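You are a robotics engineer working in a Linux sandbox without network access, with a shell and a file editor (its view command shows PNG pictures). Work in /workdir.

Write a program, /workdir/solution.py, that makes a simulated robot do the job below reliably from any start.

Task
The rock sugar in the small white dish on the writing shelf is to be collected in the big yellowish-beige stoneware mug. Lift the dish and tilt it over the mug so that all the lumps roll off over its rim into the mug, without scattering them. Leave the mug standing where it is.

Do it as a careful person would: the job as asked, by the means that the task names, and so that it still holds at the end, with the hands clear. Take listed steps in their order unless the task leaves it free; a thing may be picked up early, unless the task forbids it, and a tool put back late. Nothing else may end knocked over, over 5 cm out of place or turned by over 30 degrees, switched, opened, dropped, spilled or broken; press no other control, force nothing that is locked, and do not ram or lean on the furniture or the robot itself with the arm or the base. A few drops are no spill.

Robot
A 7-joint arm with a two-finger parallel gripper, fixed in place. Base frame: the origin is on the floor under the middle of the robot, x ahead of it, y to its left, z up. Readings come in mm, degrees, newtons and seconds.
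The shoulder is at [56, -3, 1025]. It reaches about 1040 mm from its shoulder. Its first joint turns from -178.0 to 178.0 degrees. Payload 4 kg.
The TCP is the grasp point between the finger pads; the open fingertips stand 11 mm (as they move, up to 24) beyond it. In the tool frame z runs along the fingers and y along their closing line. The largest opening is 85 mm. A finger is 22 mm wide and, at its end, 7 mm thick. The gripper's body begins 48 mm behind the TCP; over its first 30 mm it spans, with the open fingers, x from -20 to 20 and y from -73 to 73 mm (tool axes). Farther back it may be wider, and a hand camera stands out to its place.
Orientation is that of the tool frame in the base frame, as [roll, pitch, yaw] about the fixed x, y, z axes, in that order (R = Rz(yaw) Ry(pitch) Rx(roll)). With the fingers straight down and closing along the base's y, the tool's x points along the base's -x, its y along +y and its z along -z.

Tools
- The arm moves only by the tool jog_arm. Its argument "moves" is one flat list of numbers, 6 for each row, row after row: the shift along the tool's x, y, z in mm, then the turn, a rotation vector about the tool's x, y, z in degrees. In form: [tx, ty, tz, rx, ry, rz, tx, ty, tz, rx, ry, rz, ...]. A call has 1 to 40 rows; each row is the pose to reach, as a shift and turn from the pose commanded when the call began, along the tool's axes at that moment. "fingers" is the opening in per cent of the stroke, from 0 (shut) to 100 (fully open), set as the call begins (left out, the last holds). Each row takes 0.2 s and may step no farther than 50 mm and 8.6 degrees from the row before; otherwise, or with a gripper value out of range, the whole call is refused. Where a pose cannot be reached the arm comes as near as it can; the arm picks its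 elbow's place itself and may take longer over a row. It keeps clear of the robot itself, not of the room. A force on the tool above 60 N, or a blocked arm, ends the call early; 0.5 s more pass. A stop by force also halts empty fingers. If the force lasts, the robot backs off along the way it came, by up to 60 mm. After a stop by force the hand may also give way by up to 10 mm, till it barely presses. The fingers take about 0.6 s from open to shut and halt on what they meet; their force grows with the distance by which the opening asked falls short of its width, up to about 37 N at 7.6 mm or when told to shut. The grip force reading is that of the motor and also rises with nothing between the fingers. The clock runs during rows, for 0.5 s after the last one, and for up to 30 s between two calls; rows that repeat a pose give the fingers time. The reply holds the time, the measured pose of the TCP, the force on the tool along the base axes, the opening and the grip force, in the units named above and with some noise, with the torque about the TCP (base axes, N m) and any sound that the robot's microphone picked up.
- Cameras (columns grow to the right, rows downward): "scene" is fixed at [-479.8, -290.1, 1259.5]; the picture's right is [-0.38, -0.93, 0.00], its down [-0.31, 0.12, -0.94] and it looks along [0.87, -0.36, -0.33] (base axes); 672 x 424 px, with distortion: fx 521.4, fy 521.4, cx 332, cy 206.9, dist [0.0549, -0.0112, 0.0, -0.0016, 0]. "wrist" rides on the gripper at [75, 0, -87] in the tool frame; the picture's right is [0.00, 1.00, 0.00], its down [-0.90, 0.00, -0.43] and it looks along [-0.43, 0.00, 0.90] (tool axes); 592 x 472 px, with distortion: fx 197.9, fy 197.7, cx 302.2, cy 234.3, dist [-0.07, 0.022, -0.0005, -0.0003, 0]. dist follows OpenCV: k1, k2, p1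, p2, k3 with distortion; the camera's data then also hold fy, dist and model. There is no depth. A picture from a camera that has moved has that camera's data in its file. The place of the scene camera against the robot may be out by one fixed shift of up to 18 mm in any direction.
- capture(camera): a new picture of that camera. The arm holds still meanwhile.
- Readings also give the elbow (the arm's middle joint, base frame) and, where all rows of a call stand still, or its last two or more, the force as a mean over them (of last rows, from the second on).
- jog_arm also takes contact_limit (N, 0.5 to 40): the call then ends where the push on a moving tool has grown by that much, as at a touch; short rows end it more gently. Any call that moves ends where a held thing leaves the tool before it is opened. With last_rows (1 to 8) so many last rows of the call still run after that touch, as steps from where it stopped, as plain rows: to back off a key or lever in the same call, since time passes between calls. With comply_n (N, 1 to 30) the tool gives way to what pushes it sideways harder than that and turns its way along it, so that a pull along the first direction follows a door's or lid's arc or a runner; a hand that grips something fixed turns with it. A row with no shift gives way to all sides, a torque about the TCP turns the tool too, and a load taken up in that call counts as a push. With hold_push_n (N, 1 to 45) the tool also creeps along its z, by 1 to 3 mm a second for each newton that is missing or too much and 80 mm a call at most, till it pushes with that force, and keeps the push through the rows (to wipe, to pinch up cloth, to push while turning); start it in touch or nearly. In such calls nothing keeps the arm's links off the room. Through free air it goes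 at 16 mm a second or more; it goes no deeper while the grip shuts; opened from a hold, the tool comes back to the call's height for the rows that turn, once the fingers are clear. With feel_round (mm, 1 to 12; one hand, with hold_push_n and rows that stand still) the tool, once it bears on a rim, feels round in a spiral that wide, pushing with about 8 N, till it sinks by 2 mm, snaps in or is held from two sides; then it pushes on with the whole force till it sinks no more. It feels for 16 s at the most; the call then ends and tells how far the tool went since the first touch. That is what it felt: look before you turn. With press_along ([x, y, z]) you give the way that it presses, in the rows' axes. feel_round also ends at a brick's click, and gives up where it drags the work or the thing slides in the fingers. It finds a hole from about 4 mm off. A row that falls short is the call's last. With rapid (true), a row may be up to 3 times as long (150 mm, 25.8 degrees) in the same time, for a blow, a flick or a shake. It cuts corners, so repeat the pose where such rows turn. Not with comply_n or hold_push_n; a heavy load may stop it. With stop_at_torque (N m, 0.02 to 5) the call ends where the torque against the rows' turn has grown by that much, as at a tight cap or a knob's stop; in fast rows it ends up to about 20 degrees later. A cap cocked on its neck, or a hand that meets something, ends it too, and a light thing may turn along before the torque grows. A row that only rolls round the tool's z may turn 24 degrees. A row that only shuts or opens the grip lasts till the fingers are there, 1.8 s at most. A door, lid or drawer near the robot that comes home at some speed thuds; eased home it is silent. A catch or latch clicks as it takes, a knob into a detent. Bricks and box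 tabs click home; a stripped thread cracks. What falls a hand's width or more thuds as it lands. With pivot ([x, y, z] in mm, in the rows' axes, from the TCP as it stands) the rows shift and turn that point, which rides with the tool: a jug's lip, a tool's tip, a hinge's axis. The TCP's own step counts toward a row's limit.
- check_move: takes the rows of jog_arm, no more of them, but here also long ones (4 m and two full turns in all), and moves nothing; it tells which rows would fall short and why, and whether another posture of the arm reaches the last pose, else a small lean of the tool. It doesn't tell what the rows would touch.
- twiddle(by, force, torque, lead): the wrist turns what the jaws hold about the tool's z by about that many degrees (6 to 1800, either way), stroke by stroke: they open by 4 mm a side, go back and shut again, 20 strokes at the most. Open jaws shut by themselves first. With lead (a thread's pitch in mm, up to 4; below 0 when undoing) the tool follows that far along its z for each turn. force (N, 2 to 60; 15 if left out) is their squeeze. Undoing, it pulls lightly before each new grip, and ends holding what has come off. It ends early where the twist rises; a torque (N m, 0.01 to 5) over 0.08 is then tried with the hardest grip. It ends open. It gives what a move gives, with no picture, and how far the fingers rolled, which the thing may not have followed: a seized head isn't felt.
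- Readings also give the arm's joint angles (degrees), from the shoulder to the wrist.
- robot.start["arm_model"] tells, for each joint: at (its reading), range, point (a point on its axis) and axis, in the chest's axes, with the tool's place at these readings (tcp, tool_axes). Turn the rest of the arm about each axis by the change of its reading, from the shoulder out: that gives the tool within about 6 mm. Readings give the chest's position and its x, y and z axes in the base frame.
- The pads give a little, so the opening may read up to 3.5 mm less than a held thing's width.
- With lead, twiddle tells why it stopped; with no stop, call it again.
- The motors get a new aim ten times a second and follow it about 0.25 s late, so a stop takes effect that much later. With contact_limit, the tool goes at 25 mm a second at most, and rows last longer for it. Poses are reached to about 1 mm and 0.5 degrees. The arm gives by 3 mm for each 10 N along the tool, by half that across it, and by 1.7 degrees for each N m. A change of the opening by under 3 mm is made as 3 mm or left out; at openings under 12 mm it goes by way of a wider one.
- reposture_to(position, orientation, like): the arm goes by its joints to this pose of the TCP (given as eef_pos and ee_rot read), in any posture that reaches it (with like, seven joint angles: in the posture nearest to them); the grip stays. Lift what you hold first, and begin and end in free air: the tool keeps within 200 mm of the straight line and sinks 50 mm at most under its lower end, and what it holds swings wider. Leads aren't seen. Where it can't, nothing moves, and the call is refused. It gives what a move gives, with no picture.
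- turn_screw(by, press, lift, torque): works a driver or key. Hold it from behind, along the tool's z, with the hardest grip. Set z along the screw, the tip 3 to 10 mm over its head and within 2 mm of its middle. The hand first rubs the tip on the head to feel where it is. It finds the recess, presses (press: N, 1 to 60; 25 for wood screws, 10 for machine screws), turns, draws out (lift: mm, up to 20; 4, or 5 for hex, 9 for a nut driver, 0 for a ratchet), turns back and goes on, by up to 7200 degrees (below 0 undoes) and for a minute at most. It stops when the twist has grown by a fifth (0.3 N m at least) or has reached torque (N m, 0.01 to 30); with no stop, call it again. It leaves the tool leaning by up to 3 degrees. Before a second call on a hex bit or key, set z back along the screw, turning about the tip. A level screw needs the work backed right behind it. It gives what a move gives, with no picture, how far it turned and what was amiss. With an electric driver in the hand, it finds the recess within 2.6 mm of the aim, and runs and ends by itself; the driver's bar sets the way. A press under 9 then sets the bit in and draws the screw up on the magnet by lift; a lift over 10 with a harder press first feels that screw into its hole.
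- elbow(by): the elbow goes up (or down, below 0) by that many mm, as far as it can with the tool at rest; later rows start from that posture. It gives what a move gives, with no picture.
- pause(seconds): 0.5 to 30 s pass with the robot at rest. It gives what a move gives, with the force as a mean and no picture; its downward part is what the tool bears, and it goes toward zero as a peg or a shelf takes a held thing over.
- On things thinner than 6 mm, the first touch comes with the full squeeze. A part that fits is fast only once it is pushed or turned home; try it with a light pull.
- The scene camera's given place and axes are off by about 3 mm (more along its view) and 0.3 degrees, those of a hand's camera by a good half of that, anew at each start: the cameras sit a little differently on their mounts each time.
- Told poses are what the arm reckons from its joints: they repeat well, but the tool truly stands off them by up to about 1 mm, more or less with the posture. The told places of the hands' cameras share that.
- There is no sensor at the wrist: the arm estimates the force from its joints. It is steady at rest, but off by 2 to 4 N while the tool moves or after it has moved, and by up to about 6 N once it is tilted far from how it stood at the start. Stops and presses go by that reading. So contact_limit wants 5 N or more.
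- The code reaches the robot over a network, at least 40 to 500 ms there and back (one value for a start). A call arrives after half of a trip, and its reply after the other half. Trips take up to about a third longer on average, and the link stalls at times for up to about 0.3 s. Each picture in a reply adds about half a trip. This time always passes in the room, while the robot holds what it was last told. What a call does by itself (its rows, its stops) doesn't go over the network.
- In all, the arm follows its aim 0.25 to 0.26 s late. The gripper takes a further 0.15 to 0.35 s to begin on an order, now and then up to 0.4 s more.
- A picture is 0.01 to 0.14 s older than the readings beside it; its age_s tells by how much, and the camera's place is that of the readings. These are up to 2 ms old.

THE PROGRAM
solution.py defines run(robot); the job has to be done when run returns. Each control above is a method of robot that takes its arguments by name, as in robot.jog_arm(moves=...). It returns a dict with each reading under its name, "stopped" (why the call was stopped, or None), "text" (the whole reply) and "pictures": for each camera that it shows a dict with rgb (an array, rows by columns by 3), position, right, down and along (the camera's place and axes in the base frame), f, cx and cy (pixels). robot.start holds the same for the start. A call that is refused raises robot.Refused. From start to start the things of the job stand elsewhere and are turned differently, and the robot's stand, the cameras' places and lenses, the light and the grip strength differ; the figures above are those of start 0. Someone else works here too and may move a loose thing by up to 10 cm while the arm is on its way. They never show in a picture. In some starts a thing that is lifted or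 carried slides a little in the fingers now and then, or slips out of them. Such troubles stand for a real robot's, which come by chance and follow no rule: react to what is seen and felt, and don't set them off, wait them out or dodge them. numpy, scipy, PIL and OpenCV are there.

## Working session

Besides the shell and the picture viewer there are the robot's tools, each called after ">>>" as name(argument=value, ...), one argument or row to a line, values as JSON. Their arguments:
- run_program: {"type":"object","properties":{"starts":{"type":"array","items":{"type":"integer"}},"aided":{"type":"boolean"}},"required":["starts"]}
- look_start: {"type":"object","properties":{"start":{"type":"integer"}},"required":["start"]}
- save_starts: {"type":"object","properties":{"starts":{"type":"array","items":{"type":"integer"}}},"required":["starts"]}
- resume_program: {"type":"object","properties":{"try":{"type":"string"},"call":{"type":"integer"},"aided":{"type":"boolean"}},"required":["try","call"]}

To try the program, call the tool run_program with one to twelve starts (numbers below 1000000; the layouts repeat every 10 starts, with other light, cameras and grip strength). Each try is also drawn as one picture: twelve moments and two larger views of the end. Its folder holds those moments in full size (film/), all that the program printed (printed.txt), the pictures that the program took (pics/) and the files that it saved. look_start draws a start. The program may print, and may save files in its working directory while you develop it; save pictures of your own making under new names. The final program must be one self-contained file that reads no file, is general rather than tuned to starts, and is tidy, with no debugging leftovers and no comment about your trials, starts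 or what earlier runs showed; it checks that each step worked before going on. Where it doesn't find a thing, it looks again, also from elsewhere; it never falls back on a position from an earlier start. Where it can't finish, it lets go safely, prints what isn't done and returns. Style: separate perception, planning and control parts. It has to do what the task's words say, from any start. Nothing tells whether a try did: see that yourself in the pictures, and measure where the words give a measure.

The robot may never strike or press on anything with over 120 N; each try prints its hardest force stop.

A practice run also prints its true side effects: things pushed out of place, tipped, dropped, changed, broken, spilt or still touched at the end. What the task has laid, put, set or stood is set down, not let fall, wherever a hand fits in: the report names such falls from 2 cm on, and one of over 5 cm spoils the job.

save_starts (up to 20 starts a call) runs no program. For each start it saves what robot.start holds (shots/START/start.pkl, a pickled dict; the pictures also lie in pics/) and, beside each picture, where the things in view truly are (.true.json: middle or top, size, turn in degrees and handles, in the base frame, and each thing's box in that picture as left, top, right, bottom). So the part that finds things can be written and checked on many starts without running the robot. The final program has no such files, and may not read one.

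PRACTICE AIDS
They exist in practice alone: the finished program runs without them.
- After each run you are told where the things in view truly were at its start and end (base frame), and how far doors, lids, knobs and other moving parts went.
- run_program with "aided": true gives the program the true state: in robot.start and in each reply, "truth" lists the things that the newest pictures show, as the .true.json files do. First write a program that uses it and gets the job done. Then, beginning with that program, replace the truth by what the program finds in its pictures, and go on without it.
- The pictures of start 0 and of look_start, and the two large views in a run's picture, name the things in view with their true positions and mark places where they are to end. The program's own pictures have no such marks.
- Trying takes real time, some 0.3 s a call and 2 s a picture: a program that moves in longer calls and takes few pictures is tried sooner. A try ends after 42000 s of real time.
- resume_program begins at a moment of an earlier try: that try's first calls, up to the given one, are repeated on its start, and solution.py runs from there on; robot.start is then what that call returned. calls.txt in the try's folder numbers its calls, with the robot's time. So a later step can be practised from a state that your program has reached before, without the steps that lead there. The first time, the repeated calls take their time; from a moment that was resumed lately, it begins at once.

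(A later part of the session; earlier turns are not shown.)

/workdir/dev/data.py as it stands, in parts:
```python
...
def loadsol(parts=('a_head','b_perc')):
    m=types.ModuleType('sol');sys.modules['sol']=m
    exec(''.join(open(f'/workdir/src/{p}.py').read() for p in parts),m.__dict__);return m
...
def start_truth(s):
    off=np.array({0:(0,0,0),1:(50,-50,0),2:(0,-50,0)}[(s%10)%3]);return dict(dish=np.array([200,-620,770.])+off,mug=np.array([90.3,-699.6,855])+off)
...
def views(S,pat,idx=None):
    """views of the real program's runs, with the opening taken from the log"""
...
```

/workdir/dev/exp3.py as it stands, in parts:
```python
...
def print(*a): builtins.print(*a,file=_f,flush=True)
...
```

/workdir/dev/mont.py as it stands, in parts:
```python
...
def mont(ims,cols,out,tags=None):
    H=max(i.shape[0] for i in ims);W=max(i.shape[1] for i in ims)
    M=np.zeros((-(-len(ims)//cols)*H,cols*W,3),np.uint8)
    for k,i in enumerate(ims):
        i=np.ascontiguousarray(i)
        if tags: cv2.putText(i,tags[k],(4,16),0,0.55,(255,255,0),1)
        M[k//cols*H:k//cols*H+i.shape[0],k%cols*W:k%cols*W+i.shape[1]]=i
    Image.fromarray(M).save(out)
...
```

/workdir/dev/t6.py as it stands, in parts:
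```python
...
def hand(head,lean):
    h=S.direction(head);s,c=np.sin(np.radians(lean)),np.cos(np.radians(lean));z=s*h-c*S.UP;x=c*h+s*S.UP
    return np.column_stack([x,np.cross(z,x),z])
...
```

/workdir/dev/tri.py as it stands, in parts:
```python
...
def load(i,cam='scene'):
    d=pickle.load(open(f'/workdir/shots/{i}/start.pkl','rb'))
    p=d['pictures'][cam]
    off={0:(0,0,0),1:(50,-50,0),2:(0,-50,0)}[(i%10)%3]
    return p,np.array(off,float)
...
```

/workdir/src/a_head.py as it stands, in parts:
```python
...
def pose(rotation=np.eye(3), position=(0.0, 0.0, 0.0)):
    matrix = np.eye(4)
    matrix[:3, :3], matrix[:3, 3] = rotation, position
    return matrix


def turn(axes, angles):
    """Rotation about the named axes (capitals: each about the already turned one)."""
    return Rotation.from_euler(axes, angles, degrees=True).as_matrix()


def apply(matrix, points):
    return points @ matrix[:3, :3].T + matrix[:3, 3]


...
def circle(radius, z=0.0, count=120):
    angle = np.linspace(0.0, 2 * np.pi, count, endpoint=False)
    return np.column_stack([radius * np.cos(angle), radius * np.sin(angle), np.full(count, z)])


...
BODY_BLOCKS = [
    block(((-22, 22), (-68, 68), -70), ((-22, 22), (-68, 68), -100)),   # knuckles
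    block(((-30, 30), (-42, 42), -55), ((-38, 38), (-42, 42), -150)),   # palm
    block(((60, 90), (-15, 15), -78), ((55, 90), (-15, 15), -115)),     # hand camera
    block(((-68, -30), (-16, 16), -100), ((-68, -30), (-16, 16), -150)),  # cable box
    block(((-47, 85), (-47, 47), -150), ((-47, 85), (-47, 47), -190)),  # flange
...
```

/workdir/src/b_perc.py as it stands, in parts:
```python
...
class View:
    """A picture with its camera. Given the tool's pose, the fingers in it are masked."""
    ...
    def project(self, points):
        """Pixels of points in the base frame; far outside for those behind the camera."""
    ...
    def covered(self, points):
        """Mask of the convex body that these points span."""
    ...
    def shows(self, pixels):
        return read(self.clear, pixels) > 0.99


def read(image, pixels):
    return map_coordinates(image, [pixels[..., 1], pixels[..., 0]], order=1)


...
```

```bash
cd /workdir; cat src/c_plan.py src/d_ctrl.py src/e_job.py
```

```text
# ------------------------------------------------------------------ planning

PINCH_DEPTH = 21.0    # of the fingertips under the dish's rim
PINCH_OPENING = 27.0  # of the jaws on their way over the wall
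GAP = 12.0            # between the mug and what passes over it
BRINK = 60.0          # tilt at which the sugar still stays in the dish
LIP_ANGLE = 135.0     # round the rim, from the fingers to where the sugar leaves
LIP_SET_BACK = 13.0   # of the lip from the mug's middle, as the lumps fly forward

OPEN_HAND = hand_points(PINCH_OPENING)
SHUT_HAND = hand_points(DISH.wall)


def hand_axes(heading, lean, roll=0.0):
    """The fingers lean from straight down toward a heading, the camera on their far side."""
    return turn("ZYZ", (heading, 180.0 - lean, 180.0 + roll))


def hand_angles(axes):
    """Heading, lean and roll, as `hand_axes` takes them."""
    heading, pitch, roll = Rotation.from_matrix(axes).as_euler("ZYZ", degrees=True)
    return heading, 180.0 - pitch, roll % 360.0 - 180.0


def look_pose(target, heading, back, z, lean=25.0):
    """A pose from which the hand camera has the target ahead of the fingers."""
    return at_height(pose(hand_axes(heading, lean), target - back * direction(heading)), z)


def clearance(points, mug):
    """Least distance of the points from the mug."""
    beside = level_distance(points, mug) - MUG.profile[-1][0]
    return np.min(np.hypot(np.maximum(beside, 0.0), np.maximum(points[:, 2] - mug[2], 0.0)))


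@dataclass(frozen=True)
class Pinch:
    """A grip on the dish's wall, to the right (side 1) or left (-1) of its middle."""
    heading: float
    lean: float
    side: int

    def pose_at(self, dish):
        axes = hand_axes(self.heading, self.lean)
        wall = self.side * (DISH.radius - DISH.wall) * axes[:, 1]
        tips = dish + wall + 2.0 * direction(self.heading) - PINCH_DEPTH * UP
        return pose(axes, tips - FINGERTIP * axes[:, 2])

    @property
    def hold(self):
        """The dish in the tool frame. It dips as the pads bring its flared wall upright."""
        dipped = pose(turn("xz", (-2.8 * self.side, self.heading)), -3.0 * UP)
        return np.linalg.inv(self.pose_at(np.zeros(3))) @ dipped


def plan_pinch(view, dish, mug, heading):
    """The pinch that keeps the hand best clear of the mug and of other things, or None."""
    clutter = clutter_map(view, dish, mug)
    costs = {}
    for swing, lean, side in itertools.product(range(-90, 91, 15), (20.0, 30.0), (1, -1)):
        pinch = Pinch(heading + swing, lean, side)
        points = apply(pinch.pose_at(dish), OPEN_HAND)
        room = clearance(points, mug)
        if room > 5.0:
            crowding = read(clutter, view.project(points[points[:, 2] < dish[2] + 40.0])).mean()
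            costs[pinch] = (abs(swing) / 90 + (lean - 20.0) / 30 + 8 * crowding
                            + max(15.0 - room, 0.0) / 10)
    return min(costs, key=costs.get, default=None)


def lifted_clear(tool, hold, mug):
    """The tool pose raised till the held dish passes well over the mug."""
    lowest = apply(tool @ hold, DISH.outline)[:, 2].min()
    return raised(tool, max(mug[2] + 2 * GAP - lowest, 0.0))


def over_mug(axes, hold, mug):
    """The tool pose with these axes that has the dish's lip over the mug, just clear of it."""
    dish = pose(axes) @ hold
    tilt = tilt_of(dish)
    forward = direction(np.degrees(np.arctan2(dish[1, 2], dish[0, 2])))
    behind = (DISH.radius * np.cos(np.radians(tilt)) + LIP_SET_BACK) * min(tilt / BRINK, 1.0)
    tool = pose(axes, mug - behind * forward - dish[:3, 3])
    points = apply(tool, np.vstack([SHUT_HAND, apply(hold, DISH.outline)]))
    may_sink = np.clip(1.5 * (level_distance(points, mug) - MUG.radius - GAP), 0.0, MUG.height)
    return raised(tool, np.max(mug[2] + GAP - may_sink - points[:, 2]))


def plan_tipping(pinch, hold, mug, heading, tilts):
    """Tool poses that tilt the dish over the mug, the hand always pointing along a heading.

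    Up to the brink the hand also rolls, till the lip faces the robot. From there on
    the dish only turns about its lip.
    """
    hinge = np.cross(UP, direction(pinch.side * (LIP_ANGLE - 90.0)))

    def lean_and_roll(tilt):
        dish = Rotation.from_rotvec(hinge * tilt, degrees=True).as_matrix()
        return np.array(hand_angles(dish @ hold[:3, :3].T)[1:])

    level, brink = np.array([pinch.lean, 0.0]), lean_and_roll(BRINK)
    angles = [lean_and_roll(tilt) if tilt > BRINK else level + (brink - level) * tilt / BRINK
              for tilt in tilts]
    return [over_mug(hand_axes(heading, *pair), hold, mug) for pair in angles]


def plan_set_down(home, hold, mug):
    """The tool pose that stands the dish in its place, or as near to it as the mug allows."""
    away = (home[:3, 3] - mug) * (1, 1, 0) / level_distance(home[:3, 3], mug)
    points = np.vstack([OPEN_HAND, apply(hold, DISH.outline)])
    choices = itertools.product(range(0, 150, 5), (0, 10, -10, 20, -20))
    for shift, swing in sorted(choices, key=lambda choice: choice[0] + abs(choice[1]) / 2):
        dish = pose(turn("z", swing) @ home[:3, :3], home[:3, 3] + shift * away)
        tool = dish @ np.linalg.inv(hold)
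        if clearance(apply(tool, points), mug) > 4.0:
            break
    return tool


def steps_along(start, targets, mm, degrees):
    """Poses through the targets, no more than `mm` and `degrees` apart."""
    steps = []
    for target in targets:
        distance, angle = separation(start, target)
        count = max(1, int(np.ceil(max(distance / mm, angle / degrees))))
        rotation = Rotation.from_matrix(start[:3, :3].T @ target[:3, :3]).as_rotvec()
        for share in np.arange(1, count + 1) / count:
            steps.append(pose(start[:3, :3] @ Rotation.from_rotvec(share * rotation).as_matrix(),
                              (1 - share) * start[:3, 3] + share * target[:3, 3]))
        start = target
    return steps


# ------------------------------------------------------------------- control

MAX_ROWS = 40
STROKE = 85.0
TOUCH = 7.0  # N
WALL_WIDTHS = (3.0, 10.0)  # what the jaws read with the dish's wall between them


class Arm:
    """Moves the tool through poses in the base frame and takes pictures."""

    def __init__(self, robot):
        self.robot = robot
        self.reading = robot.start
        self.mount = np.linalg.inv(camera_pose(robot.start["pictures"]["wrist"])) @ self.tool
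        first_joint = np.asarray(robot.start["arm_model"]["point"][0], float)
        self.base = (robot.start["chest position"] + first_joint) * (1, 1, 0)

    @property
    def tool(self):
        return pose(turn("xyz", self.reading["ee_rot"]), self.reading["eef_pos"])

    @property
    def opening(self):
        return self.reading["grip_width"]

    @property
    def has_wall(self):
        return WALL_WIDTHS[0] < self.opening < WALL_WIDTHS[1]

    def heading_to(self, point):
        return np.degrees(np.arctan2(point[1] - self.base[1], point[0] - self.base[0]))

    def is_at(self, target):
        distance, angle = separation(self.tool, target)
        return distance < 6.0 and angle < 3.0

    def rows(self, poses):
        changes = np.linalg.inv(self.tool) @ np.array(poses)
        turns = Rotation.from_matrix(changes[:, :3, :3]).as_rotvec(degrees=True)
        return np.hstack([changes[:, :3, 3], turns]).ravel().tolist()

    def move(self, *targets, mm=30.0, degrees=6.0, **options):
        """Go through the targets. False if the arm was stopped or fell short."""
        steps = steps_along(self.tool, targets, mm, degrees)
        for first in range(0, len(steps), MAX_ROWS):
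            part = steps[first:first + MAX_ROWS]
            self.reading = self.robot.jog_arm(moves=self.rows(part), **options)
            if self.reading["stopped"] or not self.is_at(part[-1]):
                self.pause(0.5)
                return False
        return True

    def rise_to(self, z):
        return self.tool[2, 3] >= z or self.move(at_height(self.tool, z), mm=20.0)

    def can_follow(self, poses):
        return "every row is in reach" in self.robot.check_move(moves=self.rows(poses))["text"]

    def reposture(self, target):
        angles = Rotation.from_matrix(target[:3, :3]).as_euler("xyz", degrees=True)
        self.reading = self.robot.reposture_to(position=target[:3, 3].tolist(),
                                               orientation=angles.tolist())

    def lift_elbow(self):
        self.reading = self.robot.elbow(by=150)

    def set_opening(self, width):
        if abs(width - self.opening) > 2.0:
            self.reading = self.robot.jog_arm(moves=[0.0] * 18, fingers=100.0 * width / STROKE)

    def pause(self, seconds):
        self.reading = self.robot.pause(seconds=seconds)

    def look(self):
        picture = self.robot.capture(camera="wrist")["pictures"]["wrist"]
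        return View(picture, camera_pose(picture) @ self.mount, self.opening)


# ------------------------------------------------------------------- the job

ATTEMPTS = 6
MUG_HEIGHTS = (550.0, 1000.0)  # between which its rim is first sought
MOVED = 10.0                   # shift from which a thing counts as moved
LAST_TILTS = (122.0, 128.0, 134.0)
BARE = 0.015                   # share of grain that a vessel may show without sugar


class Setback(Exception):
    """A step did not work."""


def require(condition, trouble):
    if not condition:
        raise Setback(trouble)


class Job:
    def __init__(self, robot):
        self.robot = robot
        self.arm = Arm(robot)
        self.mug = None   # the middles of the rims, as last seen
        self.dish = None
        self.pinch = None
        self.hold = None  # the dish in the tool frame, while it is held
        self.home = None  # the dish in the base frame, before it was lifted
        self.poured = False

    @property
    def safe_height(self):
        """Of the TCP, for the fingers to pass over the mug."""
        return self.mug[2] + FINGERTIP + 2 * GAP

    # Finding and watching the vessels

    def find_on_shelf(self, view, vessel):
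        level = self.mug[2] - MUG.height + vessel.height
        return find_standing(view, vessel, (level - 25.0, level + 25.0))

    def first_heading(self):
        """Toward the mug if one of the first pictures shows it, else toward the hand."""
        for picture in self.robot.start["pictures"].values():
            mug = find_standing(View(picture), MUG, MUG_HEIGHTS)
            if mug is not None:
                return self.arm.heading_to(mug)
        return self.arm.heading_to(self.arm.tool[:3, 3])

    def search(self):
        """Swing the hand round, high up, till it sees the mug with the dish beside it."""
        arm, start = self.arm, np.asarray(self.robot.start["eef_pos"])
        reach = max(level_distance(start, arm.base), 400.0)
        first = self.first_heading()
        arm.set_opening(STROKE)
        for swing in (0, 25, -25, 50, -50):
            now = arm.heading_to(arm.tool[:3, 3])
            sweep = (first + swing - now + 180.0) % 360.0 - 180.0
            arc = now + np.linspace(0.0, sweep, 2 + int(abs(sweep) / 20))[1:]
            arm.move(*(look_pose(arm.base, heading, -reach, start[2]) for heading in arc))
            view = arm.look()
            mug = find_standing(view, MUG, MUG_HEIGHTS)
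            if mug is not None:
                self.mug = mug
                self.dish = self.find_on_shelf(view, DISH)
                if self.dish is not None:
                    break
        require(self.mug is not None, "the mug was not found")

    def survey(self):
        """Locate both vessels from close by. Returns the view that shows the dish."""
        middle = self.mug if self.dish is None else (self.mug + self.dish) / 2
        heading = self.arm.heading_to(middle)
        self.arm.set_opening(STROKE)
        mug = dish = dish_view = None
        for swing, back, height in ((0, 130, 145), (0, 190, 200), (35, 130, 145),
                                    (-35, 130, 145), (0, 60, 170)):
            self.arm.move(look_pose(middle, heading + swing, back, self.mug[2] + height))
            view = self.arm.look()
            if mug is None:
                mug = self.find_on_shelf(view, MUG)
            if dish is None:
                dish, dish_view = self.find_on_shelf(view, DISH), view
            if mug is not None and dish is not None:
                self.mug, self.dish = mug, dish
                return dish_view
        self.dish = None
        raise Setback(f"the {'mug' if mug is None else 'dish'} was not found upright")

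    def watch_dish(self, view):
        """Take the standing dish's place anew; it must not have moved far."""
        dish = find_again(view, DISH, self.dish)
        require(dish is not None and level_distance(dish, self.dish) < MOVED,
                "the dish is not where it was")
        self.dish = dish

    def watch_mug(self, view):
        """False if the mug has left its place. Where the view shows it, that is noted."""
        if self.hold is not None:
            view.hide(apply(view.tool @ self.hold, DISH.outline))
        mug = find_again(view, MUG, self.mug)
        if mug is None:
            mug = self.find_on_shelf(view, MUG)
        if mug is None:
            return has_colour_of(view, MUG, self.mug, if_unseen=True)
        stayed = level_distance(mug, self.mug) < MOVED
        self.mug = np.append(mug[:2], self.mug[2])
        return stayed

    def watch_hold(self):
        """Look how the dish sits in the fingers now. Returns the view."""
        require(self.arm.has_wall, "the dish slipped out of the fingers")
        view = self.arm.look()
        hold = find_held(view, self.pinch.hold)
        if hold is not None:
            self.hold = hold
        return view

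    def seek_mug_with_dish(self):
        """Draw the held dish back till the mug is in plain view."""
        for back, height in ((110.0, 90.0), (190.0, 150.0), (150.0, 200.0)):
            self.carry(look_pose(self.mug, self.arm.heading_to(self.mug), back,
                                 self.mug[2] + height, self.pinch.lean), mm=20.0, degrees=4.0)
            if self.watch_mug(self.watch_hold()):
                return
        raise Setback("the mug is not where it was")

    # Taking the dish

    def reach_for_dish(self):
        """Bring the open fingers down on either side of the dish's wall."""
        arm, view = self.arm, self.survey()
        self.pinch = plan_pinch(view, self.dish, self.mug, arm.heading_to(self.dish))
        require(self.pinch is not None, "the mug leaves the hand no room at the dish")
        require(arm.move(at_height(self.pinch.pose_at(self.dish), self.safe_height)),
                "the dish is out of reach")
        arm.lift_elbow()
        arm.set_opening(PINCH_OPENING)
        view = arm.look()
        require(self.watch_mug(view), "the mug is not where it was")
        self.watch_dish(view)
        require(arm.move(raised(self.pinch.pose_at(self.dish), PINCH_DEPTH + 15.0),
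                         mm=10.0, contact_limit=TOUCH), "something is in the way above the dish")
        self.watch_dish(arm.look())
        target = self.pinch.pose_at(self.dish)
        require(arm.move(raised(target, PINCH_DEPTH + 10.0), target, target,
                         mm=4.0, contact_limit=TOUCH), "the fingers met something at the dish")

    def carry(self, *targets, **speed):
        arrived = self.arm.move(*targets, **speed)
        require(self.arm.has_wall, "the dish slipped out of the fingers")
        require(arrived, "the arm did not get through with the dish")

    def lift_dish(self, choosy):
        """Pinch the wall, try the hold just above the shelf, then lift higher than the mug."""
        def look_at_hold():
            view = self.watch_hold()
            shift, swing = separation(first, self.hold)
            require(not choosy or (shift < 8.0 and swing < 12.0), "the dish slid in the fingers")
            return view

        arm = self.arm
        arm.set_opening(0.0)
        require(arm.has_wall, "the fingers missed the dish's wall")
        self.hold = self.pinch.hold
        self.watch_hold()
        self.home, first = arm.tool @ self.hold, self.hold
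        self.carry(raised(arm.tool, 10.0), mm=3.0)
        arm.pause(1.0)
        look_at_hold()
        self.carry(lifted_clear(arm.tool, self.hold, self.mug), mm=15.0)
        if not self.watch_mug(look_at_hold()):
            self.seek_mug_with_dish()

    # Pouring

    def tipping(self, heading, first, last, rows):
        tilts = np.linspace(first, last, rows)
        return plan_tipping(self.pinch, self.hold, self.mug, heading, tilts)

    def go_over_mug(self, last_tilt):
        """Hold the dish level over the mug. Returns a heading at which the arm can tip it."""
        for swing in (0, 15, -15, 30, -30):
            heading = self.arm.heading_to(self.mug) + swing
            path = self.tipping(heading, 0.0, last_tilt, MAX_ROWS)
            self.carry(lifted_clear(path[0], self.hold, self.mug), mm=20.0, degrees=4.0)
            self.arm.lift_elbow()
            if self.arm.can_follow(path):
                return heading
        raise Setback("the arm can't tilt the dish over the mug")

    def level_dish(self):
        """Turn a tilted dish back over the mug, by the arm's joints if no path does it."""
        arm, tilt = self.arm, tilt_of(self.arm.tool @ self.hold)
        if tilt < BRINK / 2:
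            return
        path = self.tipping(hand_angles(arm.tool[:3, :3])[0], tilt, 0.0, int(tilt / 3.5))
        if not arm.move(*path, degrees=8.0) and arm.has_wall:
            arm.move(raised(arm.tool, 100.0))
            arm.reposture(raised(path[-1], 100.0))

    def pour(self):
        """Tilt the dish over the mug, farther each time, till it is seen to be empty."""
        for last_tilt in LAST_TILTS:
            heading = self.go_over_mug(last_tilt)
            self.carry(*self.tipping(heading, 0.0, BRINK, 25), degrees=7.0)
            if not self.watch_mug(self.watch_hold()):
                self.level_dish()
                self.seek_mug_with_dish()
                continue
            self.carry(*self.tipping(heading, BRINK, last_tilt, 32), mm=10.0)
            self.arm.pause(1.5)
            self.level_dish()
            view = self.watch_hold()
            self.poured = sugar_share(view, view.tool @ self.hold, 0.82 * DISH.radius) < BARE
            if self.poured:
                return
        raise Setback("some sugar is still in the dish")

    # Finishing

    def put_back(self):
        """Stand the held dish where it came from, upright however it has slid."""
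        def standing():
            return plan_set_down(self.home, self.hold, self.mug)

        arm = self.arm
        self.level_dish()
        if arm.tool[2, 3] > self.mug[2]:
            self.carry(lifted_clear(arm.tool, self.hold, self.mug),
                       lifted_clear(standing(), self.hold, self.mug), mm=20.0, degrees=4.0)
            self.watch_mug(self.watch_hold())
            self.carry(lifted_clear(standing(), self.hold, self.mug), mm=20.0, degrees=4.0)
        for _ in range(3):
            if arm.move(raised(standing(), 12.0), mm=10.0, contact_limit=TOUCH):
                self.watch_hold()
                arm.move(raised(standing(), 6.0), raised(standing(), -2.0),
                         mm=1.5, contact_limit=TOUCH)
            if arm.tool[2, 3] < standing()[2, 3] + 7.0:
                break
        self.dish = (arm.tool @ self.hold)[:3, 3]

    def withdraw(self):
        """Leave the dish on the shelf and the hand empty above the vessels."""
        if self.hold is not None and self.arm.has_wall:
            try:
                self.put_back()
            except Setback:
                if self.arm.has_wall:
                    raise
        self.hold = None
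        if self.arm.opening < PINCH_OPENING:
            self.arm.set_opening(PINCH_OPENING)
        if self.mug is not None:
            self.arm.rise_to(self.safe_height)

    def inspect(self):
        """Look into the mug, then check that both vessels stand in their places."""
        mug, dish = self.mug, self.home[:3, 3]
        self.arm.move(look_pose(mug, self.arm.heading_to(mug), 100.0, mug[2] + 110.0))
        floor = pose(position=mug - (MUG.height - 15.0) * UP)
        sugar = sugar_share(self.arm.look(), floor, 0.7 * MUG.radius)
        self.survey()
        require(sugar > BARE, "no sugar can be made out in the mug")
        require(level_distance(self.mug, mug) < 3 * MOVED, "the mug has moved")
        require(level_distance(self.dish, dish) < 5 * MOVED, "the dish is out of its place")

    def do(self):
        for attempt in range(ATTEMPTS):
            try:
                if self.dish is None:
                    self.search()
                self.reach_for_dish()
                self.lift_dish(choosy=attempt < ATTEMPTS / 2)
                self.pour()
            except (Setback, self.robot.Refused) as trouble:
                print(f"Attempt {attempt + 1}: {trouble}.")
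            self.withdraw()
            if self.poured:
                self.inspect()
                return
        raise Setback("no attempt worked")


def run(robot):
    job = Job(robot)
    try:
        job.do()
    except (Setback, robot.Refused) as trouble:
        state = "the dish is emptied, but" if job.poured else "the sugar is not all in the mug:"
        print(f"Not done: {state} {trouble}.")
    else:
        print("Done: the sugar is in the mug and the dish is back in its place.")
```

```bash
cd /workdir; cat dev/data.py; echo ------; cat dev/t12.py; echo -----; cat dev/t2.py; echo ----; cat dev/spy.py; echo; cat dev/summ.py; cat dev/fin.py; cat dev/pm.py; ls runs | head -80; nproc
```

```text
import pickle,glob,os,re,sys,numpy as np,importlib.util,types,time
from scipy.spatial.transform import Rotation as Rot
def loadsol(parts=('a_head','b_perc')):
    m=types.ModuleType('sol');sys.modules['sol']=m
    exec(''.join(open(f'/workdir/src/{p}.py').read() for p in parts),m.__dict__);return m
def truth(d):
    th={t['name']:t for t in d.get('truth',[])};o={}
    if 'sugar dish' in th:o['dish']=np.array(th['sugar dish']['centre'])+[0,0,25];o['dt']=th['sugar dish']
    if 'stoneware mug' in th:o['mug']=np.array(th['stoneware mug']['centre'])+[16.3,4.4,68]
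    return o
def start_truth(s):
    off=np.array({0:(0,0,0),1:(50,-50,0),2:(0,-50,0)}[(s%10)%3]);return dict(dish=np.array([200,-620,770.])+off,mug=np.array([90.3,-699.6,855])+off)
def mount(S,s):
    d=pickle.load(open(f'/workdir/shots/{s}/start.pkl','rb'))
    T0=S.pose(S.turn('xyz',d['ee_rot']),d['eef_pos']);return np.linalg.inv(S.camera_pose(d['pictures']['wrist']))@T0
W={'s1':85,'s2':85,'mug':85,'pre':28,'low':28}
def frames(S,pat,tags):
    for r in sorted(glob.glob('/workdir/runs/'+pat)):
        s=int(r.split('start')[1]);M=mount(S,s)
        for f in sorted(glob.glob(r+'/*_wrist.pkl')):
            tag=os.path.basename(f).split('_')[1]
            if tag not in tags:continue
            d=pickle.load(open(f,'rb'));p=d['pictures']['wrist']
            yield os.path.basename(r),s,tag,S.View(p,S.camera_pose(p)@M,W.get(tag,6)),truth(d),p

def views(S,pat,idx=None):
    """views of the real program's runs, with the opening taken from the log"""
    for r in sorted(glob.glob('/workdir/runs/'+pat)):
        s=int(r.split('start')[1]);w=85;W={}
        for l in open(r+'/log.txt'):
            m=re.search(r' w ([\d.]+)',l)
            if m:w=float(m.group(1))
            if l.startswith('pic'):W[int(l.split()[1])]=(w,l.split()[2])
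        M=np.linalg.inv(S.pose(S.turn('xyz',(-25.45,0,90)),(75,0,-86.7)))
        for k,(w,where) in W.items():
            if idx and not (k in idx if isinstance(idx,(tuple,list)) else re.search(idx,where)):continue
            p=pickle.load(open(glob.glob(f'{r}/{k:02d}_*_wrist.pkl')[0],'rb'))['pictures']['wrist']
            yield os.path.basename(r),s,k,where,S.View(p,S.camera_pose(p)@M,w),start_truth(s),p
------
from data import *
S=loadsol(('a_head','b_perc','c_plan'))
np.set_printoptions(precision=2,suppress=True,linewidth=200)
for r,s,k,where,v,T,p in views(S,'007_*','inspect/survey'):
    def around(im,c,R):
        px=v.project(S.circle(R)+c);return S.read(im,px[v.shows(px)])
    y=np.concatenate([around(v.yellow,T['dish'],45*x) for x in(.5,.8,.95)]);ym=np.concatenate([around(v.yellow,T['mug'],49.5*x) for x in(.5,.8,.95)])
    rim=S.fit_rim(v,S.DISH,S.pose(position=T['dish']),np.array([30,30,30,.01,.01]))
    C=S.ring_candidates(v,S.DISH,(745,795))
    rgb=p['rgb'].astype(float);br=rgb.min(2)>np.percentile(rgb.min(2),90);hand=rgb[430:465,270:330].reshape(-1,3).mean(0)
    print(r,k,'dish y',np.percentile(y,[10,60,90]),'mug y',np.percentile(ym,[5,25,50]),f's{rim.support:.2f}','ratio %.2f'%(np.median(around(v.white,T['dish'],.95*45))/np.percentile(around(v.white,T['dish'],1.3*45),25)),'cand',[i for i,c in enumerate(C) if S.level_distance(c,T['dish'])<15][:1],'white',rgb[br].mean(0)/rgb[br].mean(),'hand',hand/hand.mean())
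-----
from data import *
from multiprocessing import Pool
S=loadsol()
np.set_printoptions(precision=1,suppress=True)
def show(r,t): return 'None' if r is None else f'{r.centre-t} s{r.support:.2f} v{r.visible:.2f}'
def one(s):
    d=pickle.load(open(f'/workdir/shots/{s}/start.pkl','rb'));T=start_truth(s)
    T0=S.pose(S.turn('xyz',d['ee_rot']),d['eef_pos']);out=f'{s} {np.round(d["eef_pos"])}'
    for c in('scene','wrist'):
        v=S.View(d['pictures'][c],T0 if c=='wrist' else None,85)
        t=time.time()
        m=S.find_standing(v,S.MUG,(550,1000))
        dd=S.find_standing(v,S.DISH,(450,950))
        out+=f'\n   {c} {np.round(v.position)} mug {show(m,T["mug"])} dish {show(dd,T["dish"])} {time.time()-t:.1f}'
    return out
with Pool(4) as p:
    for o in p.map(one,range(20)):print(o)
----


# ---- development wrapper
import pickle as _pk, time as _time
_log=open('log.txt','w')
def _L(*a): print(*a,file=_log,flush=True)
np.set_printoptions(precision=1,suppress=True,linewidth=200)
class Spy:
    def __init__(s,r): s.r=r;s.start=r.start;s.Refused=r.Refused;s.n=0
    def __getattr__(s,name):
        def f(**kw):
            import inspect
            where='/'.join(x.function for x in inspect.stack()[1:6][::-1] if x.function not in('do','run','_run','f','g','move','<module>'))
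            o=getattr(s.r,name)(**kw)
            k={a:(len(b)//6 if a=='moves' else b) for a,b in kw.items()}
            if name=='capture':
                s.n+=1;_pk.dump(dict(o),open(f'{s.n:02d}_{where.split("/")[-2]}_wrist.pkl','wb'));_L('pic',s.n,where)
            elif name=='check_move': _L('check',where,{a:b for a,b in o.items() if a!='truth'})
            else:
                _L(f"{o['time']:6.1f}",where,k,np.array(o['eef_pos']),'w',o['grip_width'],'F',np.array(o['ft_force']),np.round(o['joint angles']).astype(int),o['stopped'] or '',*[l for l in o['text'].split('\n') if not l.startswith(('time','eef_','ee_','ft_','moment','grip_w','finger_f','joint an','elbow:','chest','joints allow'))])
            for t in o.get('truth',[]):
                if name=='capture' and t['name'] in('sugar dish','stoneware mug'):_L('      truth',t['name'],t['centre'],t['yaw'],t['tilt'])
            return o
        return f
def _wrap(name,show):
    fn=globals()[name]
    def g(*a,**k):
        o=fn(*a,**k);_L('   ',name,show(a,o));return o
    globals()[name]=g
def _rel(a,o):
    if o is None:return None
    D=np.linalg.inv(a[1])@o;return D[:3,3],Rotation.from_matrix(D[:3,:3]).as_rotvec(degrees=True)
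_wrap('find_standing',lambda a,o:(a[1].name,o));_wrap('find_again',lambda a,o:(a[1].name,o))
_wrap('find_held',_rel);_wrap('sugar_share',lambda a,o:round(float(o),4));_wrap('plan_pinch',lambda a,o:(o,round(a[3])))
_fit=fit_rim
def find_again(view, vessel, centre, _f=find_again):
    r=_fit(view, vessel, pose(position=centre), np.array([5.0, 5.0, 2.0, 0.01, 0.01]));_L('       support %.2f vis %.2f'%(r.support,r.visible),'colour',has_colour_of(view,vessel,centre))
    return _f(view,vessel,centre)
_run=run
def run(robot):
    _run(Spy(robot))

import sys,glob,re
for r in sorted(glob.glob('/workdir/runs/'+sys.argv[1])):
    L=open(r+'/log.txt').read().split('\n')
    held=[re.sub(r'array|[()\[\] ]','',l.split('find_held')[1]).split(',') for l in L if 'find_held' in l]
    held=' '.join('None' if h[0]=='None' else f'{float(h[2]):.0f}/{float(h[4]):.0f}' for h in held)
    w=[re.search(r' w ([\d.]+)',l).group(1) for l in L if ' w ' in l and float(re.search(r' w ([\d.]+)',l).group(1))<15]
    sup=[l.split()[1]+'/'+l.split()[3]+l.split()[5][0] for l in L if 'support' in l]
    sh=[l.split()[1] for l in L if 'sugar_share' in l]
    P=[re.findall(r'-?\d+\.?\d*',l.replace('float64',''))for l in L if 'plan_pinch' in l]
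    P=[f'{float(p[0])-float(p[3]):.0f},{p[1]},{p[2]}' for p in P if len(p)>3]
    dz=[re.findall(r'-?\d+\.?\d*',l)[-1] for l in L if "find_again ('dish', array" in l]
    J=[re.findall(r'\[([-\d ]+)\]',l)[-1] for l in L if 'pour/pause' in l]
    print(r.split('/')[-1],'pinch',P,'dz',dz,'held',held,'w',w[:1],min(w,default=''),'sh',sh,'sup',' '.join(sup),'J',J,'None:',sum('None)' in l for l in L))
    for l in L:
        if (l.startswith('check') and 'every row' not in l) or (re.match(r' *\d+\.\d ',l) and 'lift_elbow' not in l and not re.search(r'\] *(mean force: \[.*\])? *$',l)):print('     ',l[:330])
from mont import *
from viz import *
ims=[];tags=[]
for r in sorted(glob.glob('/workdir/runs/'+sys.argv[1])):
    f=sorted(glob.glob(r+'/*_inspect_wrist.pkl'))
    if not f:continue
    p=L(f[-1]);ims.append(cv2.resize(g(p['rgb'][20:290,150:420]),None,fx=1.4,fy=1.4,interpolation=cv2.INTER_CUBIC));tags.append(r.split('/')[-1])
mont(ims,5,'/workdir/dev/v/a.png',tags)
# montage of a run's wrist pictures: pm.py run idx...
from mont import *
ims=[];tags=[]
for a in sys.argv[1:]:
    r,idx=a.split(':')
    for i in idx.split(','):
        f=glob.glob(f'/workdir/runs/{r}/{int(i):02d}_*_wrist.pkl')[0]
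        ims.append(g(pickle.load(open(f,'rb'))['pictures']['wrist']['rgb']));tags.append(r+' '+os.path.basename(f)[:-10])
mont(ims,min(3,len(ims)),'/workdir/dev/v/a.png',tags)
002_start0
003_start2
004_start0
004_start1
004_start10
004_start11
004_start12
004_start3
004_start4
004_start5
004_start6
004_start7
004_start8
004_start9
005_start1
005_start10
005_start6
005_start7
005_start8
005_start9
006_start1
006_start10
007_start20
007_start21
007_start22
007_start23
007_start24
007_start25
007_start26
007_start27
007_start28
007_start29
2
```

```bash
cd /workdir/dev; cat > t13.py <<'E'
from data import *
S=loadsol(('a_head','b_perc','c_plan'))
np.set_printoptions(precision=2,suppress=True,linewidth=200)
for s in list(range(20))+list(range(100,140)):
    d=pickle.load(open(f'/workdir/shots/{s}/start.pkl','rb'));T=start_truth(s)
    T0=S.pose(S.turn('xyz',d['ee_rot']),d['eef_pos'])
    p=d['pictures']['wrist'];v=S.View(p,T0,85)
    def around(im,c,R):
        px=v.project(S.circle(R)+c);return S.read(im,px[v.shows(px)])
    y=np.concatenate([around(v.yellow,T['dish'],45*x) for x in(.5,.8,.95)]);ym=np.concatenate([around(v.yellow,T['mug'],49.5*x) for x in(.5,.8,.95)])
    rgb=p['rgb'].astype(float);br=rgb.min(2)>np.percentile(rgb.min(2),90);hand=rgb[430:465,270:330].reshape(-1,3).mean(0)
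    f=lambda c:(min(c[:2])-c[2])/(c.mean()+8)
    if len(y)<50 or len(ym)<50: print(s,'unseen','hand %.2f'%f(hand),hand.round());continue
    print(s,'dish y',np.percentile(y,[10,60,90]),'mug y',np.percentile(ym,[5,25,50]),'white %.2f'%f(rgb[br].mean(0)),'hand %.2f'%f(hand),hand.round(), 'dishgrey %.0f'%np.median(around(v.grey,T['dish'],42)))
E
python t13.py; python t12.py
```

```text
0 dish y [0.04 0.07 0.1 ] mug y [0.21 0.28 0.31] white 0.02 hand 0.03 [34. 31. 30.] dishgrey 144
1 unseen hand 0.02 [71. 66. 65.]
2 dish y [0.05 0.08 0.11] mug y [0.21 0.29 0.37] white 0.04 hand 0.01 [69. 63. 62.] dishgrey 136
3 unseen hand -0.04 [82. 79. 83.]
4 dish y [0.01 0.05 0.07] mug y [0.19 0.25 0.29] white -0.05 hand 0.00 [37. 35. 35.] dishgrey 139
5 unseen hand 0.03 [59. 55. 53.]
6 unseen hand -0.02 [49. 48. 49.]
7 unseen hand 0.01 [43. 40. 40.]
8 dish y [0.05 0.08 0.13] mug y [0.23 0.27 0.4 ] white 0.05 hand 0.02 [50. 48. 47.] dishgrey 138
9 dish y [0.08 0.12 0.16] mug y [0.23 0.29 0.37] white 0.03 hand 0.04 [54. 48. 45.] dishgrey 140
10 unseen hand -0.07 [60. 60. 64.]
11 unseen hand -0.02 [93. 91. 93.]
12 dish y [0.09 0.13 0.15] mug y [0.25 0.32 0.36] white 0.06 hand 0.05 [44. 41. 39.] dishgrey 116
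13 dish y [0.06 0.09 0.12] mug y [0.26 0.3  0.37] white 0.06 hand 0.03 [43. 41. 40.] dishgrey 141
14 dish y [-0.    0.04  0.08] mug y [0.21 0.26 0.3 ] white -0.04 hand 0.01 [27. 25. 25.] dishgrey 103
15 unseen hand 0.03 [63. 60. 58.]
16 dish y [0.   0.04 0.08] mug y [0.19 0.23 0.29] white -0.02 hand -0.03 [55. 53. 54.] dishgrey 145
17 unseen hand 0.02 [59. 56. 54.]
18 unseen hand 0.01 [51. 49. 49.]
19 dish y [0.02 0.05 0.09] mug y [0.21 0.25 0.3 ] white 0.01 hand 0.02 [30. 28. 28.] dishgrey 126
100 dish y [0.06 0.09 0.13] mug y [0.23 0.27 0.33] white 0.01 hand 0.04 [43. 40. 38.] dishgrey 165
101 dish y [-0.06  0.01  0.06] mug y [0.2  0.25 0.29] white -0.06 hand -0.04 [48. 51. 51.] dishgrey 181
102 dish y [0.06 0.09 0.12] mug y [0.22 0.27 0.35] white 0.04 hand 0.05 [48. 43. 41.] dishgrey 175
103 unseen hand -0.07 [42. 44. 46.]
104 dish y [0.06 0.08 0.11] mug y [0.21 0.28 0.33] white 0.02 hand 0.02 [50. 45. 44.] dishgrey 154
105 unseen hand 0.01 [63. 61. 60.]
106 dish y [0.01 0.05 0.09] mug y [0.19 0.25 0.33] white -0.05 hand 0.00 [48. 48. 48.] dishgrey 117
107 unseen hand 0.02 [59. 56. 55.]
108 dish y [0.06 0.09 0.11] mug y [0.21 0.27 0.32] white 0.02 hand 0.02 [48. 43. 43.] dishgrey 133
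109 dish y [-0.05 -0.    0.04] mug y [0.14 0.23 0.26] white -0.05 hand -0.04 [29. 29. 31.] dishgrey 117
110 dish y [-0.22 -0.14 -0.11] mug y [0.02 0.16 0.25] white -0.25 hand -0.17 [30. 34. 37.] dishgrey 96
111 unseen hand -0.01 [55. 55. 56.]
112 dish y [-0.08 -0.03  0.02] mug y [0.18 0.24 0.27] white -0.06 hand -0.09 [52. 53. 57.] dishgrey 125
113 unseen hand -0.02 [80. 77. 79.]
114 dish y [0.   0.03 0.07] mug y [0.21 0.26 0.29] white -0.00 hand -0.01 [41. 39. 40.] dishgrey 159
115 dish y [0.04 0.08 0.1 ] mug y [0.27 0.31 0.34] white 0.03 hand 0.02 [86. 82. 80.] dishgrey 60
116 dish y [0.06 0.09 0.12] mug y [0.23 0.31 0.34] white 0.04 hand 0.06 [43. 40. 37.] dishgrey 124
117 dish y [0.02 0.05 0.09] mug y [0.15 0.23 0.29] white -0.01 hand -0.02 [76. 72. 73.] dishgrey 161
118 dish y [0.05 0.09 0.13] mug y [0.21 0.27 0.31] white 0.01 hand 0.04 [47. 46. 44.] dishgrey 108
119 dish y [-0.27 -0.2  -0.16] mug y [0.09 0.17 0.23] white -0.20 hand -0.28 [32. 41. 46.] dishgrey 147
120 dish y [0.03 0.07 0.1 ] mug y [0.23 0.27 0.31] white 0.01 hand 0.01 [45. 43. 42.] dishgrey 134
121 unseen hand -0.03 [44. 43. 45.]
122 dish y [0.03 0.07 0.1 ] mug y [0.21 0.25 0.31] white -0.02 hand 0.02 [48. 44. 43.] dishgrey 173
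123 unseen hand 0.05 [107.  99.  94.]
124 dish y [0.05 0.08 0.1 ] mug y [0.22 0.29 0.34] white 0.04 hand 0.03 [65. 63. 60.] dishgrey 146
125 dish y [0.   0.05 0.08] mug y [0.21 0.28 0.3 ] white 0.01 hand -0.02 [76. 78. 78.] dishgrey 116
126 dish y [0.01 0.05 0.1 ] mug y [0.18 0.25 0.29] white 0.01 hand -0.00 [53. 52. 53.] dishgrey 111
127 dish y [0.06 0.11 0.14] mug y [0.26 0.3  0.33] white 0.05 hand 0.02 [75. 73. 72.] dishgrey 141
128 dish y [0.08 0.11 0.14] mug y [0.24 0.31 0.39] white 0.03 hand 0.06 [56. 55. 51.] dishgrey 172
129 dish y [0.11 0.13 0.16] mug y [0.27 0.34 0.37] white 0.08 hand 0.08 [39. 35. 31.] dishgrey 154
130 dish y [-0.02  0.01  0.05] mug y [0.21 0.24 0.3 ] white -0.02 hand -0.02 [34. 34. 34.] dishgrey 169
131 unseen hand -0.04 [88. 92. 92.]
132 unseen hand 0.02 [57. 52. 50.]
133 dish y [-0.03  0.05  0.1 ] mug y [0.2  0.25 0.29] white 0.01 hand -0.03 [43. 43. 45.] dishgrey 101
134 unseen hand -0.02 [44. 44. 45.]
135 dish y [0.03 0.07 0.1 ] mug y [0.21 0.26 0.33] white 0.01 hand 0.02 [44. 40. 39.] dishgrey 147
136 dish y [-0.05  0.01  0.06] mug y [0.21 0.25 0.3 ] white -0.03 hand -0.09 [87. 90. 96.] dishgrey 156
137 dish y [0.06 0.1  0.13] mug y [0.22 0.29 0.35] white 0.02 hand 0.03 [50. 48. 46.] dishgrey 161
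138 dish y [-0.    0.04  0.09] mug y [0.24 0.31 0.33] white -0.00 hand -0.01 [35. 36. 36.] dishgrey 119
139 dish y [-0.    0.03  0.06] mug y [0.18 0.27 0.33] white -0.09 hand 0.01 [37. 36. 36.] dishgrey 126
007_start20 13 dish y [0.05 0.09 0.11] mug y [0.2  0.26 0.29] s1.00 ratio 2.25 cand [0] white [1.   1.   0.99] hand [0.98 0.99 1.03]
007_start21 13 dish y [0.03 0.09 0.11] mug y [0.19 0.24 0.28] s1.00 ratio 3.37 cand [0] white [0.99 1.   1.01] hand [0.95 0.99 1.06]
007_start22 13 dish y [0.   0.08 0.12] mug y [0.19 0.25 0.29] s1.00 ratio 4.21 cand [0] white [0.96 1.02 1.02] hand [0.91 1.01 1.08]
007_start23 13 dish y [0.05 0.13 0.17] mug y [0.22 0.27 0.31] s1.00 ratio 6.35 cand [0] white [1.03 1.   0.97] hand [1.04 0.99 0.97]
007_start24 13 dish y [0.12 0.15 0.16] mug y [0.24 0.29 0.34] s0.90 ratio 3.29 cand [1] white [1.14 0.97 0.89] hand [1.21 0.97 0.82]
007_start25 13 dish y [0.1  0.14 0.16] mug y [0.24 0.29 0.33] s1.00 ratio 2.74 cand [0] white [1.08 0.99 0.93] hand [1.11 0.99 0.9 ]
007_start26 13 dish y [0.11 0.16 0.19] mug y [0.25 0.3  0.34] s1.00 ratio 4.38 cand [] white [1.05 1.01 0.93] hand [1.06 1.01 0.94]
007_start26 14 dish y [0.11 0.16 0.18] mug y [0.26 0.31 0.34] s1.00 ratio 4.06 cand [] white [1.06 1.01 0.93] hand [1.07 1.01 0.92]
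007_start26 15 dish y [0.12 0.16 0.19] mug y [0.22 0.28 0.33] s1.00 ratio 3.87 cand [] white [1.03 1.01 0.96] hand [1.06 1.01 0.93]
007_start26 16 dish y [0.1  0.16 0.18] mug y [0.23 0.31 0.34] s1.00 ratio 4.41 cand [] white [1.05 1.01 0.93] hand [1.06 1.01 0.93]
007_start26 17 dish y [0.11 0.16 0.18] mug y [0.21 0.26 0.31] s1.00 ratio 4.54 cand [0] white [1.03 1.01 0.96] hand [1.04 1.01 0.95]
007_start27 13 dish y [0.07 0.14 0.17] mug y [0.22 0.27 0.31] s1.00 ratio 2.76 cand [0] white [1.02 1.01 0.97] hand [1.01 1.   0.99]
007_start28 13 dish y [0.08 0.12 0.14] mug y [0.2  0.26 0.3 ] s1.00 ratio 2.02 cand [0] white [1.05 0.99 0.96] hand [1.04 0.97 0.99]
007_start29 13 dish y [0.05 0.11 0.13] mug y [0.21 0.26 0.31] s1.00 ratio 4.91 cand [0] white [1.   1.01 0.98] hand [0.98 1.   1.02]
```

```bash
cd /workdir/dev; cat mont.py; python - <<'E'
from mont import *
ims=[];tags=[]
for s in (110,119,129,115,109,112):
    d=pickle.load(open(f'/workdir/shots/{s}/start.pkl','rb'))
    ims.append(d['pictures']['wrist']['rgb']);tags.append(str(s))
mont(ims,3,'/workdir/dev/v/a.png',tags)
E
```

```text
import sys,glob,pickle,numpy as np,cv2,os
from PIL import Image
def mont(ims,cols,out,tags=None):
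    H=max(i.shape[0] for i in ims);W=max(i.shape[1] for i in ims)
    M=np.zeros((-(-len(ims)//cols)*H,cols*W,3),np.uint8)
    for k,i in enumerate(ims):
        i=np.ascontiguousarray(i)
        if tags: cv2.putText(i,tags[k],(4,16),0,0.55,(255,255,0),1)
        M[k//cols*H:k//cols*H+i.shape[0],k%cols*W:k%cols*W+i.shape[1]]=i
    Image.fromarray(M).save(out)
g=lambda im,x=0.7:(255*(im/255.)**x).astype(np.uint8)
```

View /workdir/dev/v/a.png

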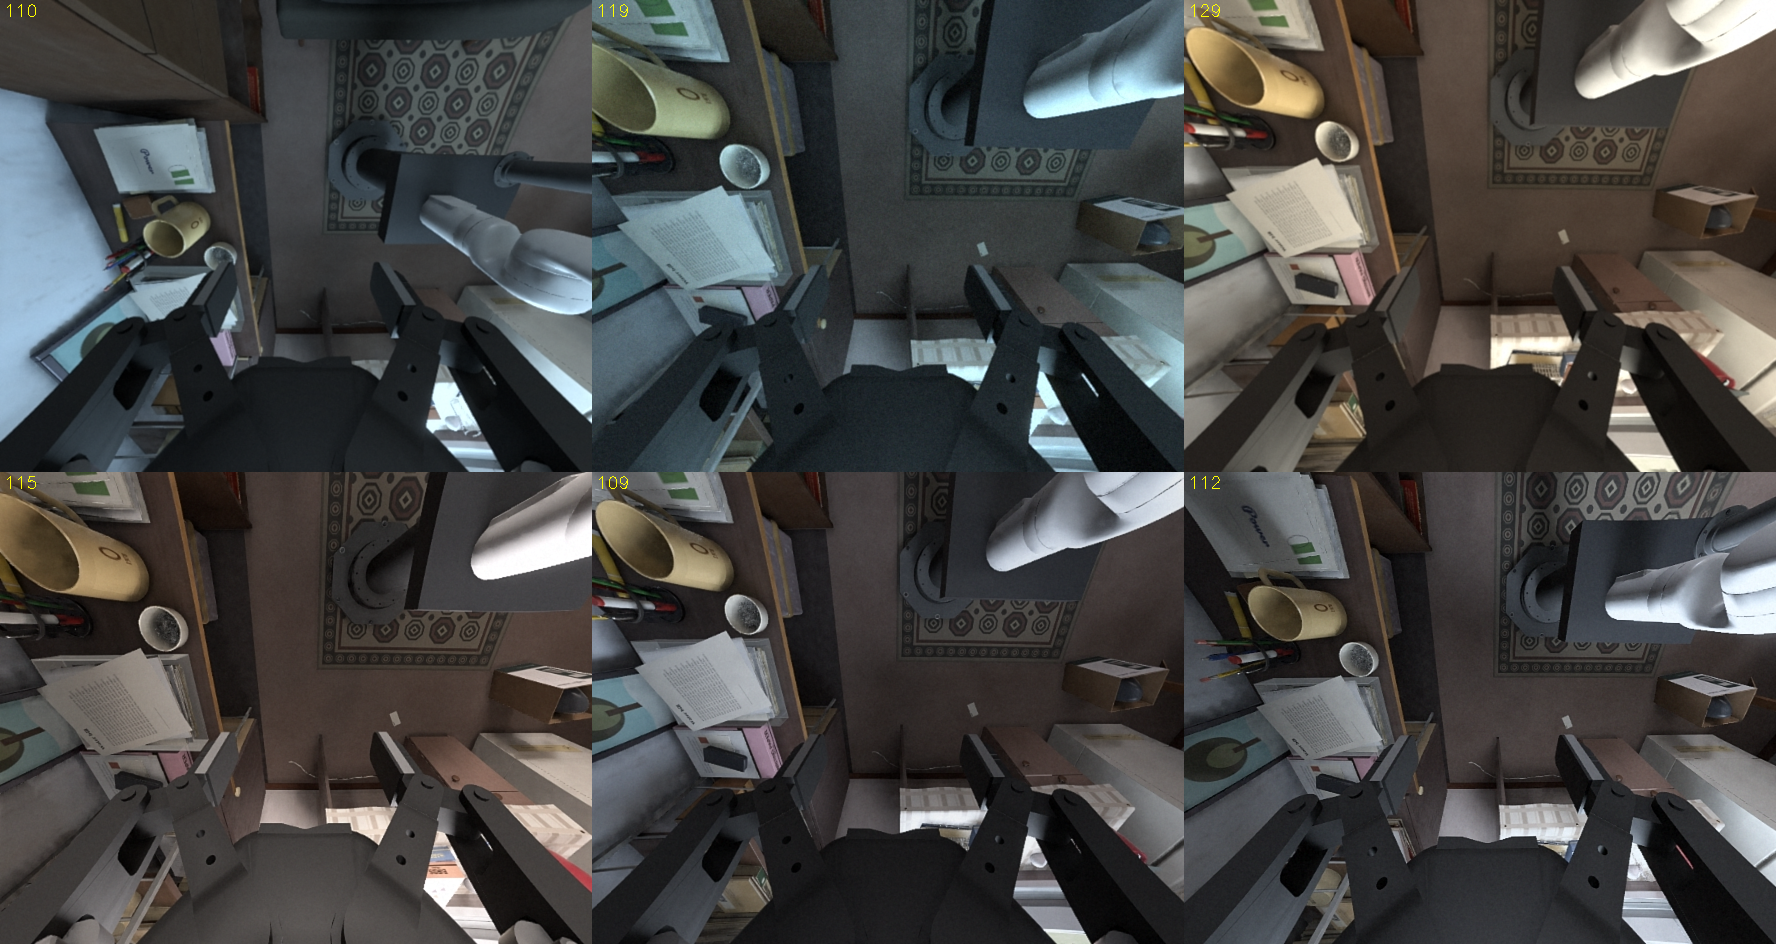

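```bash
cd /workdir/dev; cat > t14.py <<'E'
from data import *
import cv2
S=loadsol(('a_head','b_perc','c_plan'))
np.set_printoptions(precision=2,suppress=True,linewidth=200)
items=[]
for s in list(range(20))+list(range(100,140)):
    d=pickle.load(open(f'/workdir/shots/{s}/start.pkl','rb'));T=start_truth(s)
    T0=S.pose(S.turn('xyz',d['ee_rot']),d['eef_pos'])
    p=d['pictures']['wrist'];items.append((f's{s}',S.View(p,T0,85),T,p))
for r,s,k,where,v,T,p in views(S,'00[67]_*','survey|search'): items.append((f'{r}:{k}',v,T,p))
def refs(v,rgb):
    hand=v.covered(S.apply(v.tool,S.BODY_BLOCKS[0]))>0
    hand=(v.clear==0)
    hb=np.zeros_like(hand);hb[400:468,250:350]=1
    m=rgb.min(2);ok=rgb.max(2)<250
    br=ok&(m>np.percentile(m[ok],90))
    br2=ok&(m>np.percentile(m[ok],75))
    n=lambda c:c/c.mean()
    return dict(none=np.ones(3),hand=n(rgb[hb].mean(0)),white=n(rgb[br].mean(0)),white25=n(rgb[br2].mean(0)),world=n(rgb.reshape(-1,3).mean(0)),mix=n(n(rgb[hb].mean(0))+n(rgb[br].mean(0))))
res={}
for name,v,T,p in items:
    rgb=cv2.GaussianBlur(p['rgb'].astype(np.float32),(0,0),0.7)
    def around(im,c,R):
        px=v.project(S.circle(R)+c);return S.read(im,px[v.shows(px)])
    for k,g in refs(v,rgb).items():
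        b=rgb/g;Y=cv2.GaussianBlur(((b[...,:2].min(2)-b[...,2])/(b.mean(2)+8)).astype(np.float32),(0,0),1.0)
        y=np.concatenate([around(Y,T['dish'],45*x) for x in(.5,.8,.95)]);ym=np.concatenate([around(Y,T['mug'],49.5*x) for x in(.5,.8,.95)])
        if len(y)<100 or len(ym)<100:continue
        res.setdefault(k,[]).append((np.percentile(y,60),np.percentile(y,90),np.percentile(ym,5),np.percentile(ym,25),name))
for k,r in res.items():
    a=np.array([x[:4] for x in r]);print(k,len(a),'dish60 max %.2f sd %.3f; dish90 max %.2f; mug5 min %.2f; mug25 min %.2f (%s) sd %.3f'%(a[:,0].max(),a[:,0].std(),a[:,1].max(),a[:,2].min(),a[:,3].min(),r[a[:,3].argmin()][4],a[:,3].std()), a.mean(0))
E
python t14.py
```

```text
none 79 dish60 max 0.16 sd 0.059; dish90 max 0.19; mug5 min 0.02; mug25 min 0.16 (s110) sd 0.036 [0.07 0.11 0.21 0.27]
hand 79 dish60 max 0.15 sd 0.058; dish90 max 0.18; mug5 min 0.09; mug25 min 0.17 (007_start24:1) sd 0.026 [0.05 0.09 0.2  0.26]
white 79 dish60 max 0.12 sd 0.024; dish90 max 0.15; mug5 min 0.15; mug25 min 0.22 (007_start26:17) sd 0.014 [0.06 0.09 0.2  0.25]
white25 79 dish60 max 0.11 sd 0.027; dish90 max 0.14; mug5 min 0.13; mug25 min 0.21 (007_start22:1) sd 0.014 [0.05 0.08 0.19 0.25]
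world 79 dish60 max 0.04 sd 0.027; dish90 max 0.10; mug5 min 0.11; mug25 min 0.19 (007_start26:17) sd 0.017 [-0.01  0.04  0.17  0.23]
mix 79 dish60 max 0.12 sd 0.035; dish90 max 0.15; mug5 min 0.14; mug25 min 0.22 (007_start26:17) sd 0.015 [0.06 0.1  0.2  0.26]
```

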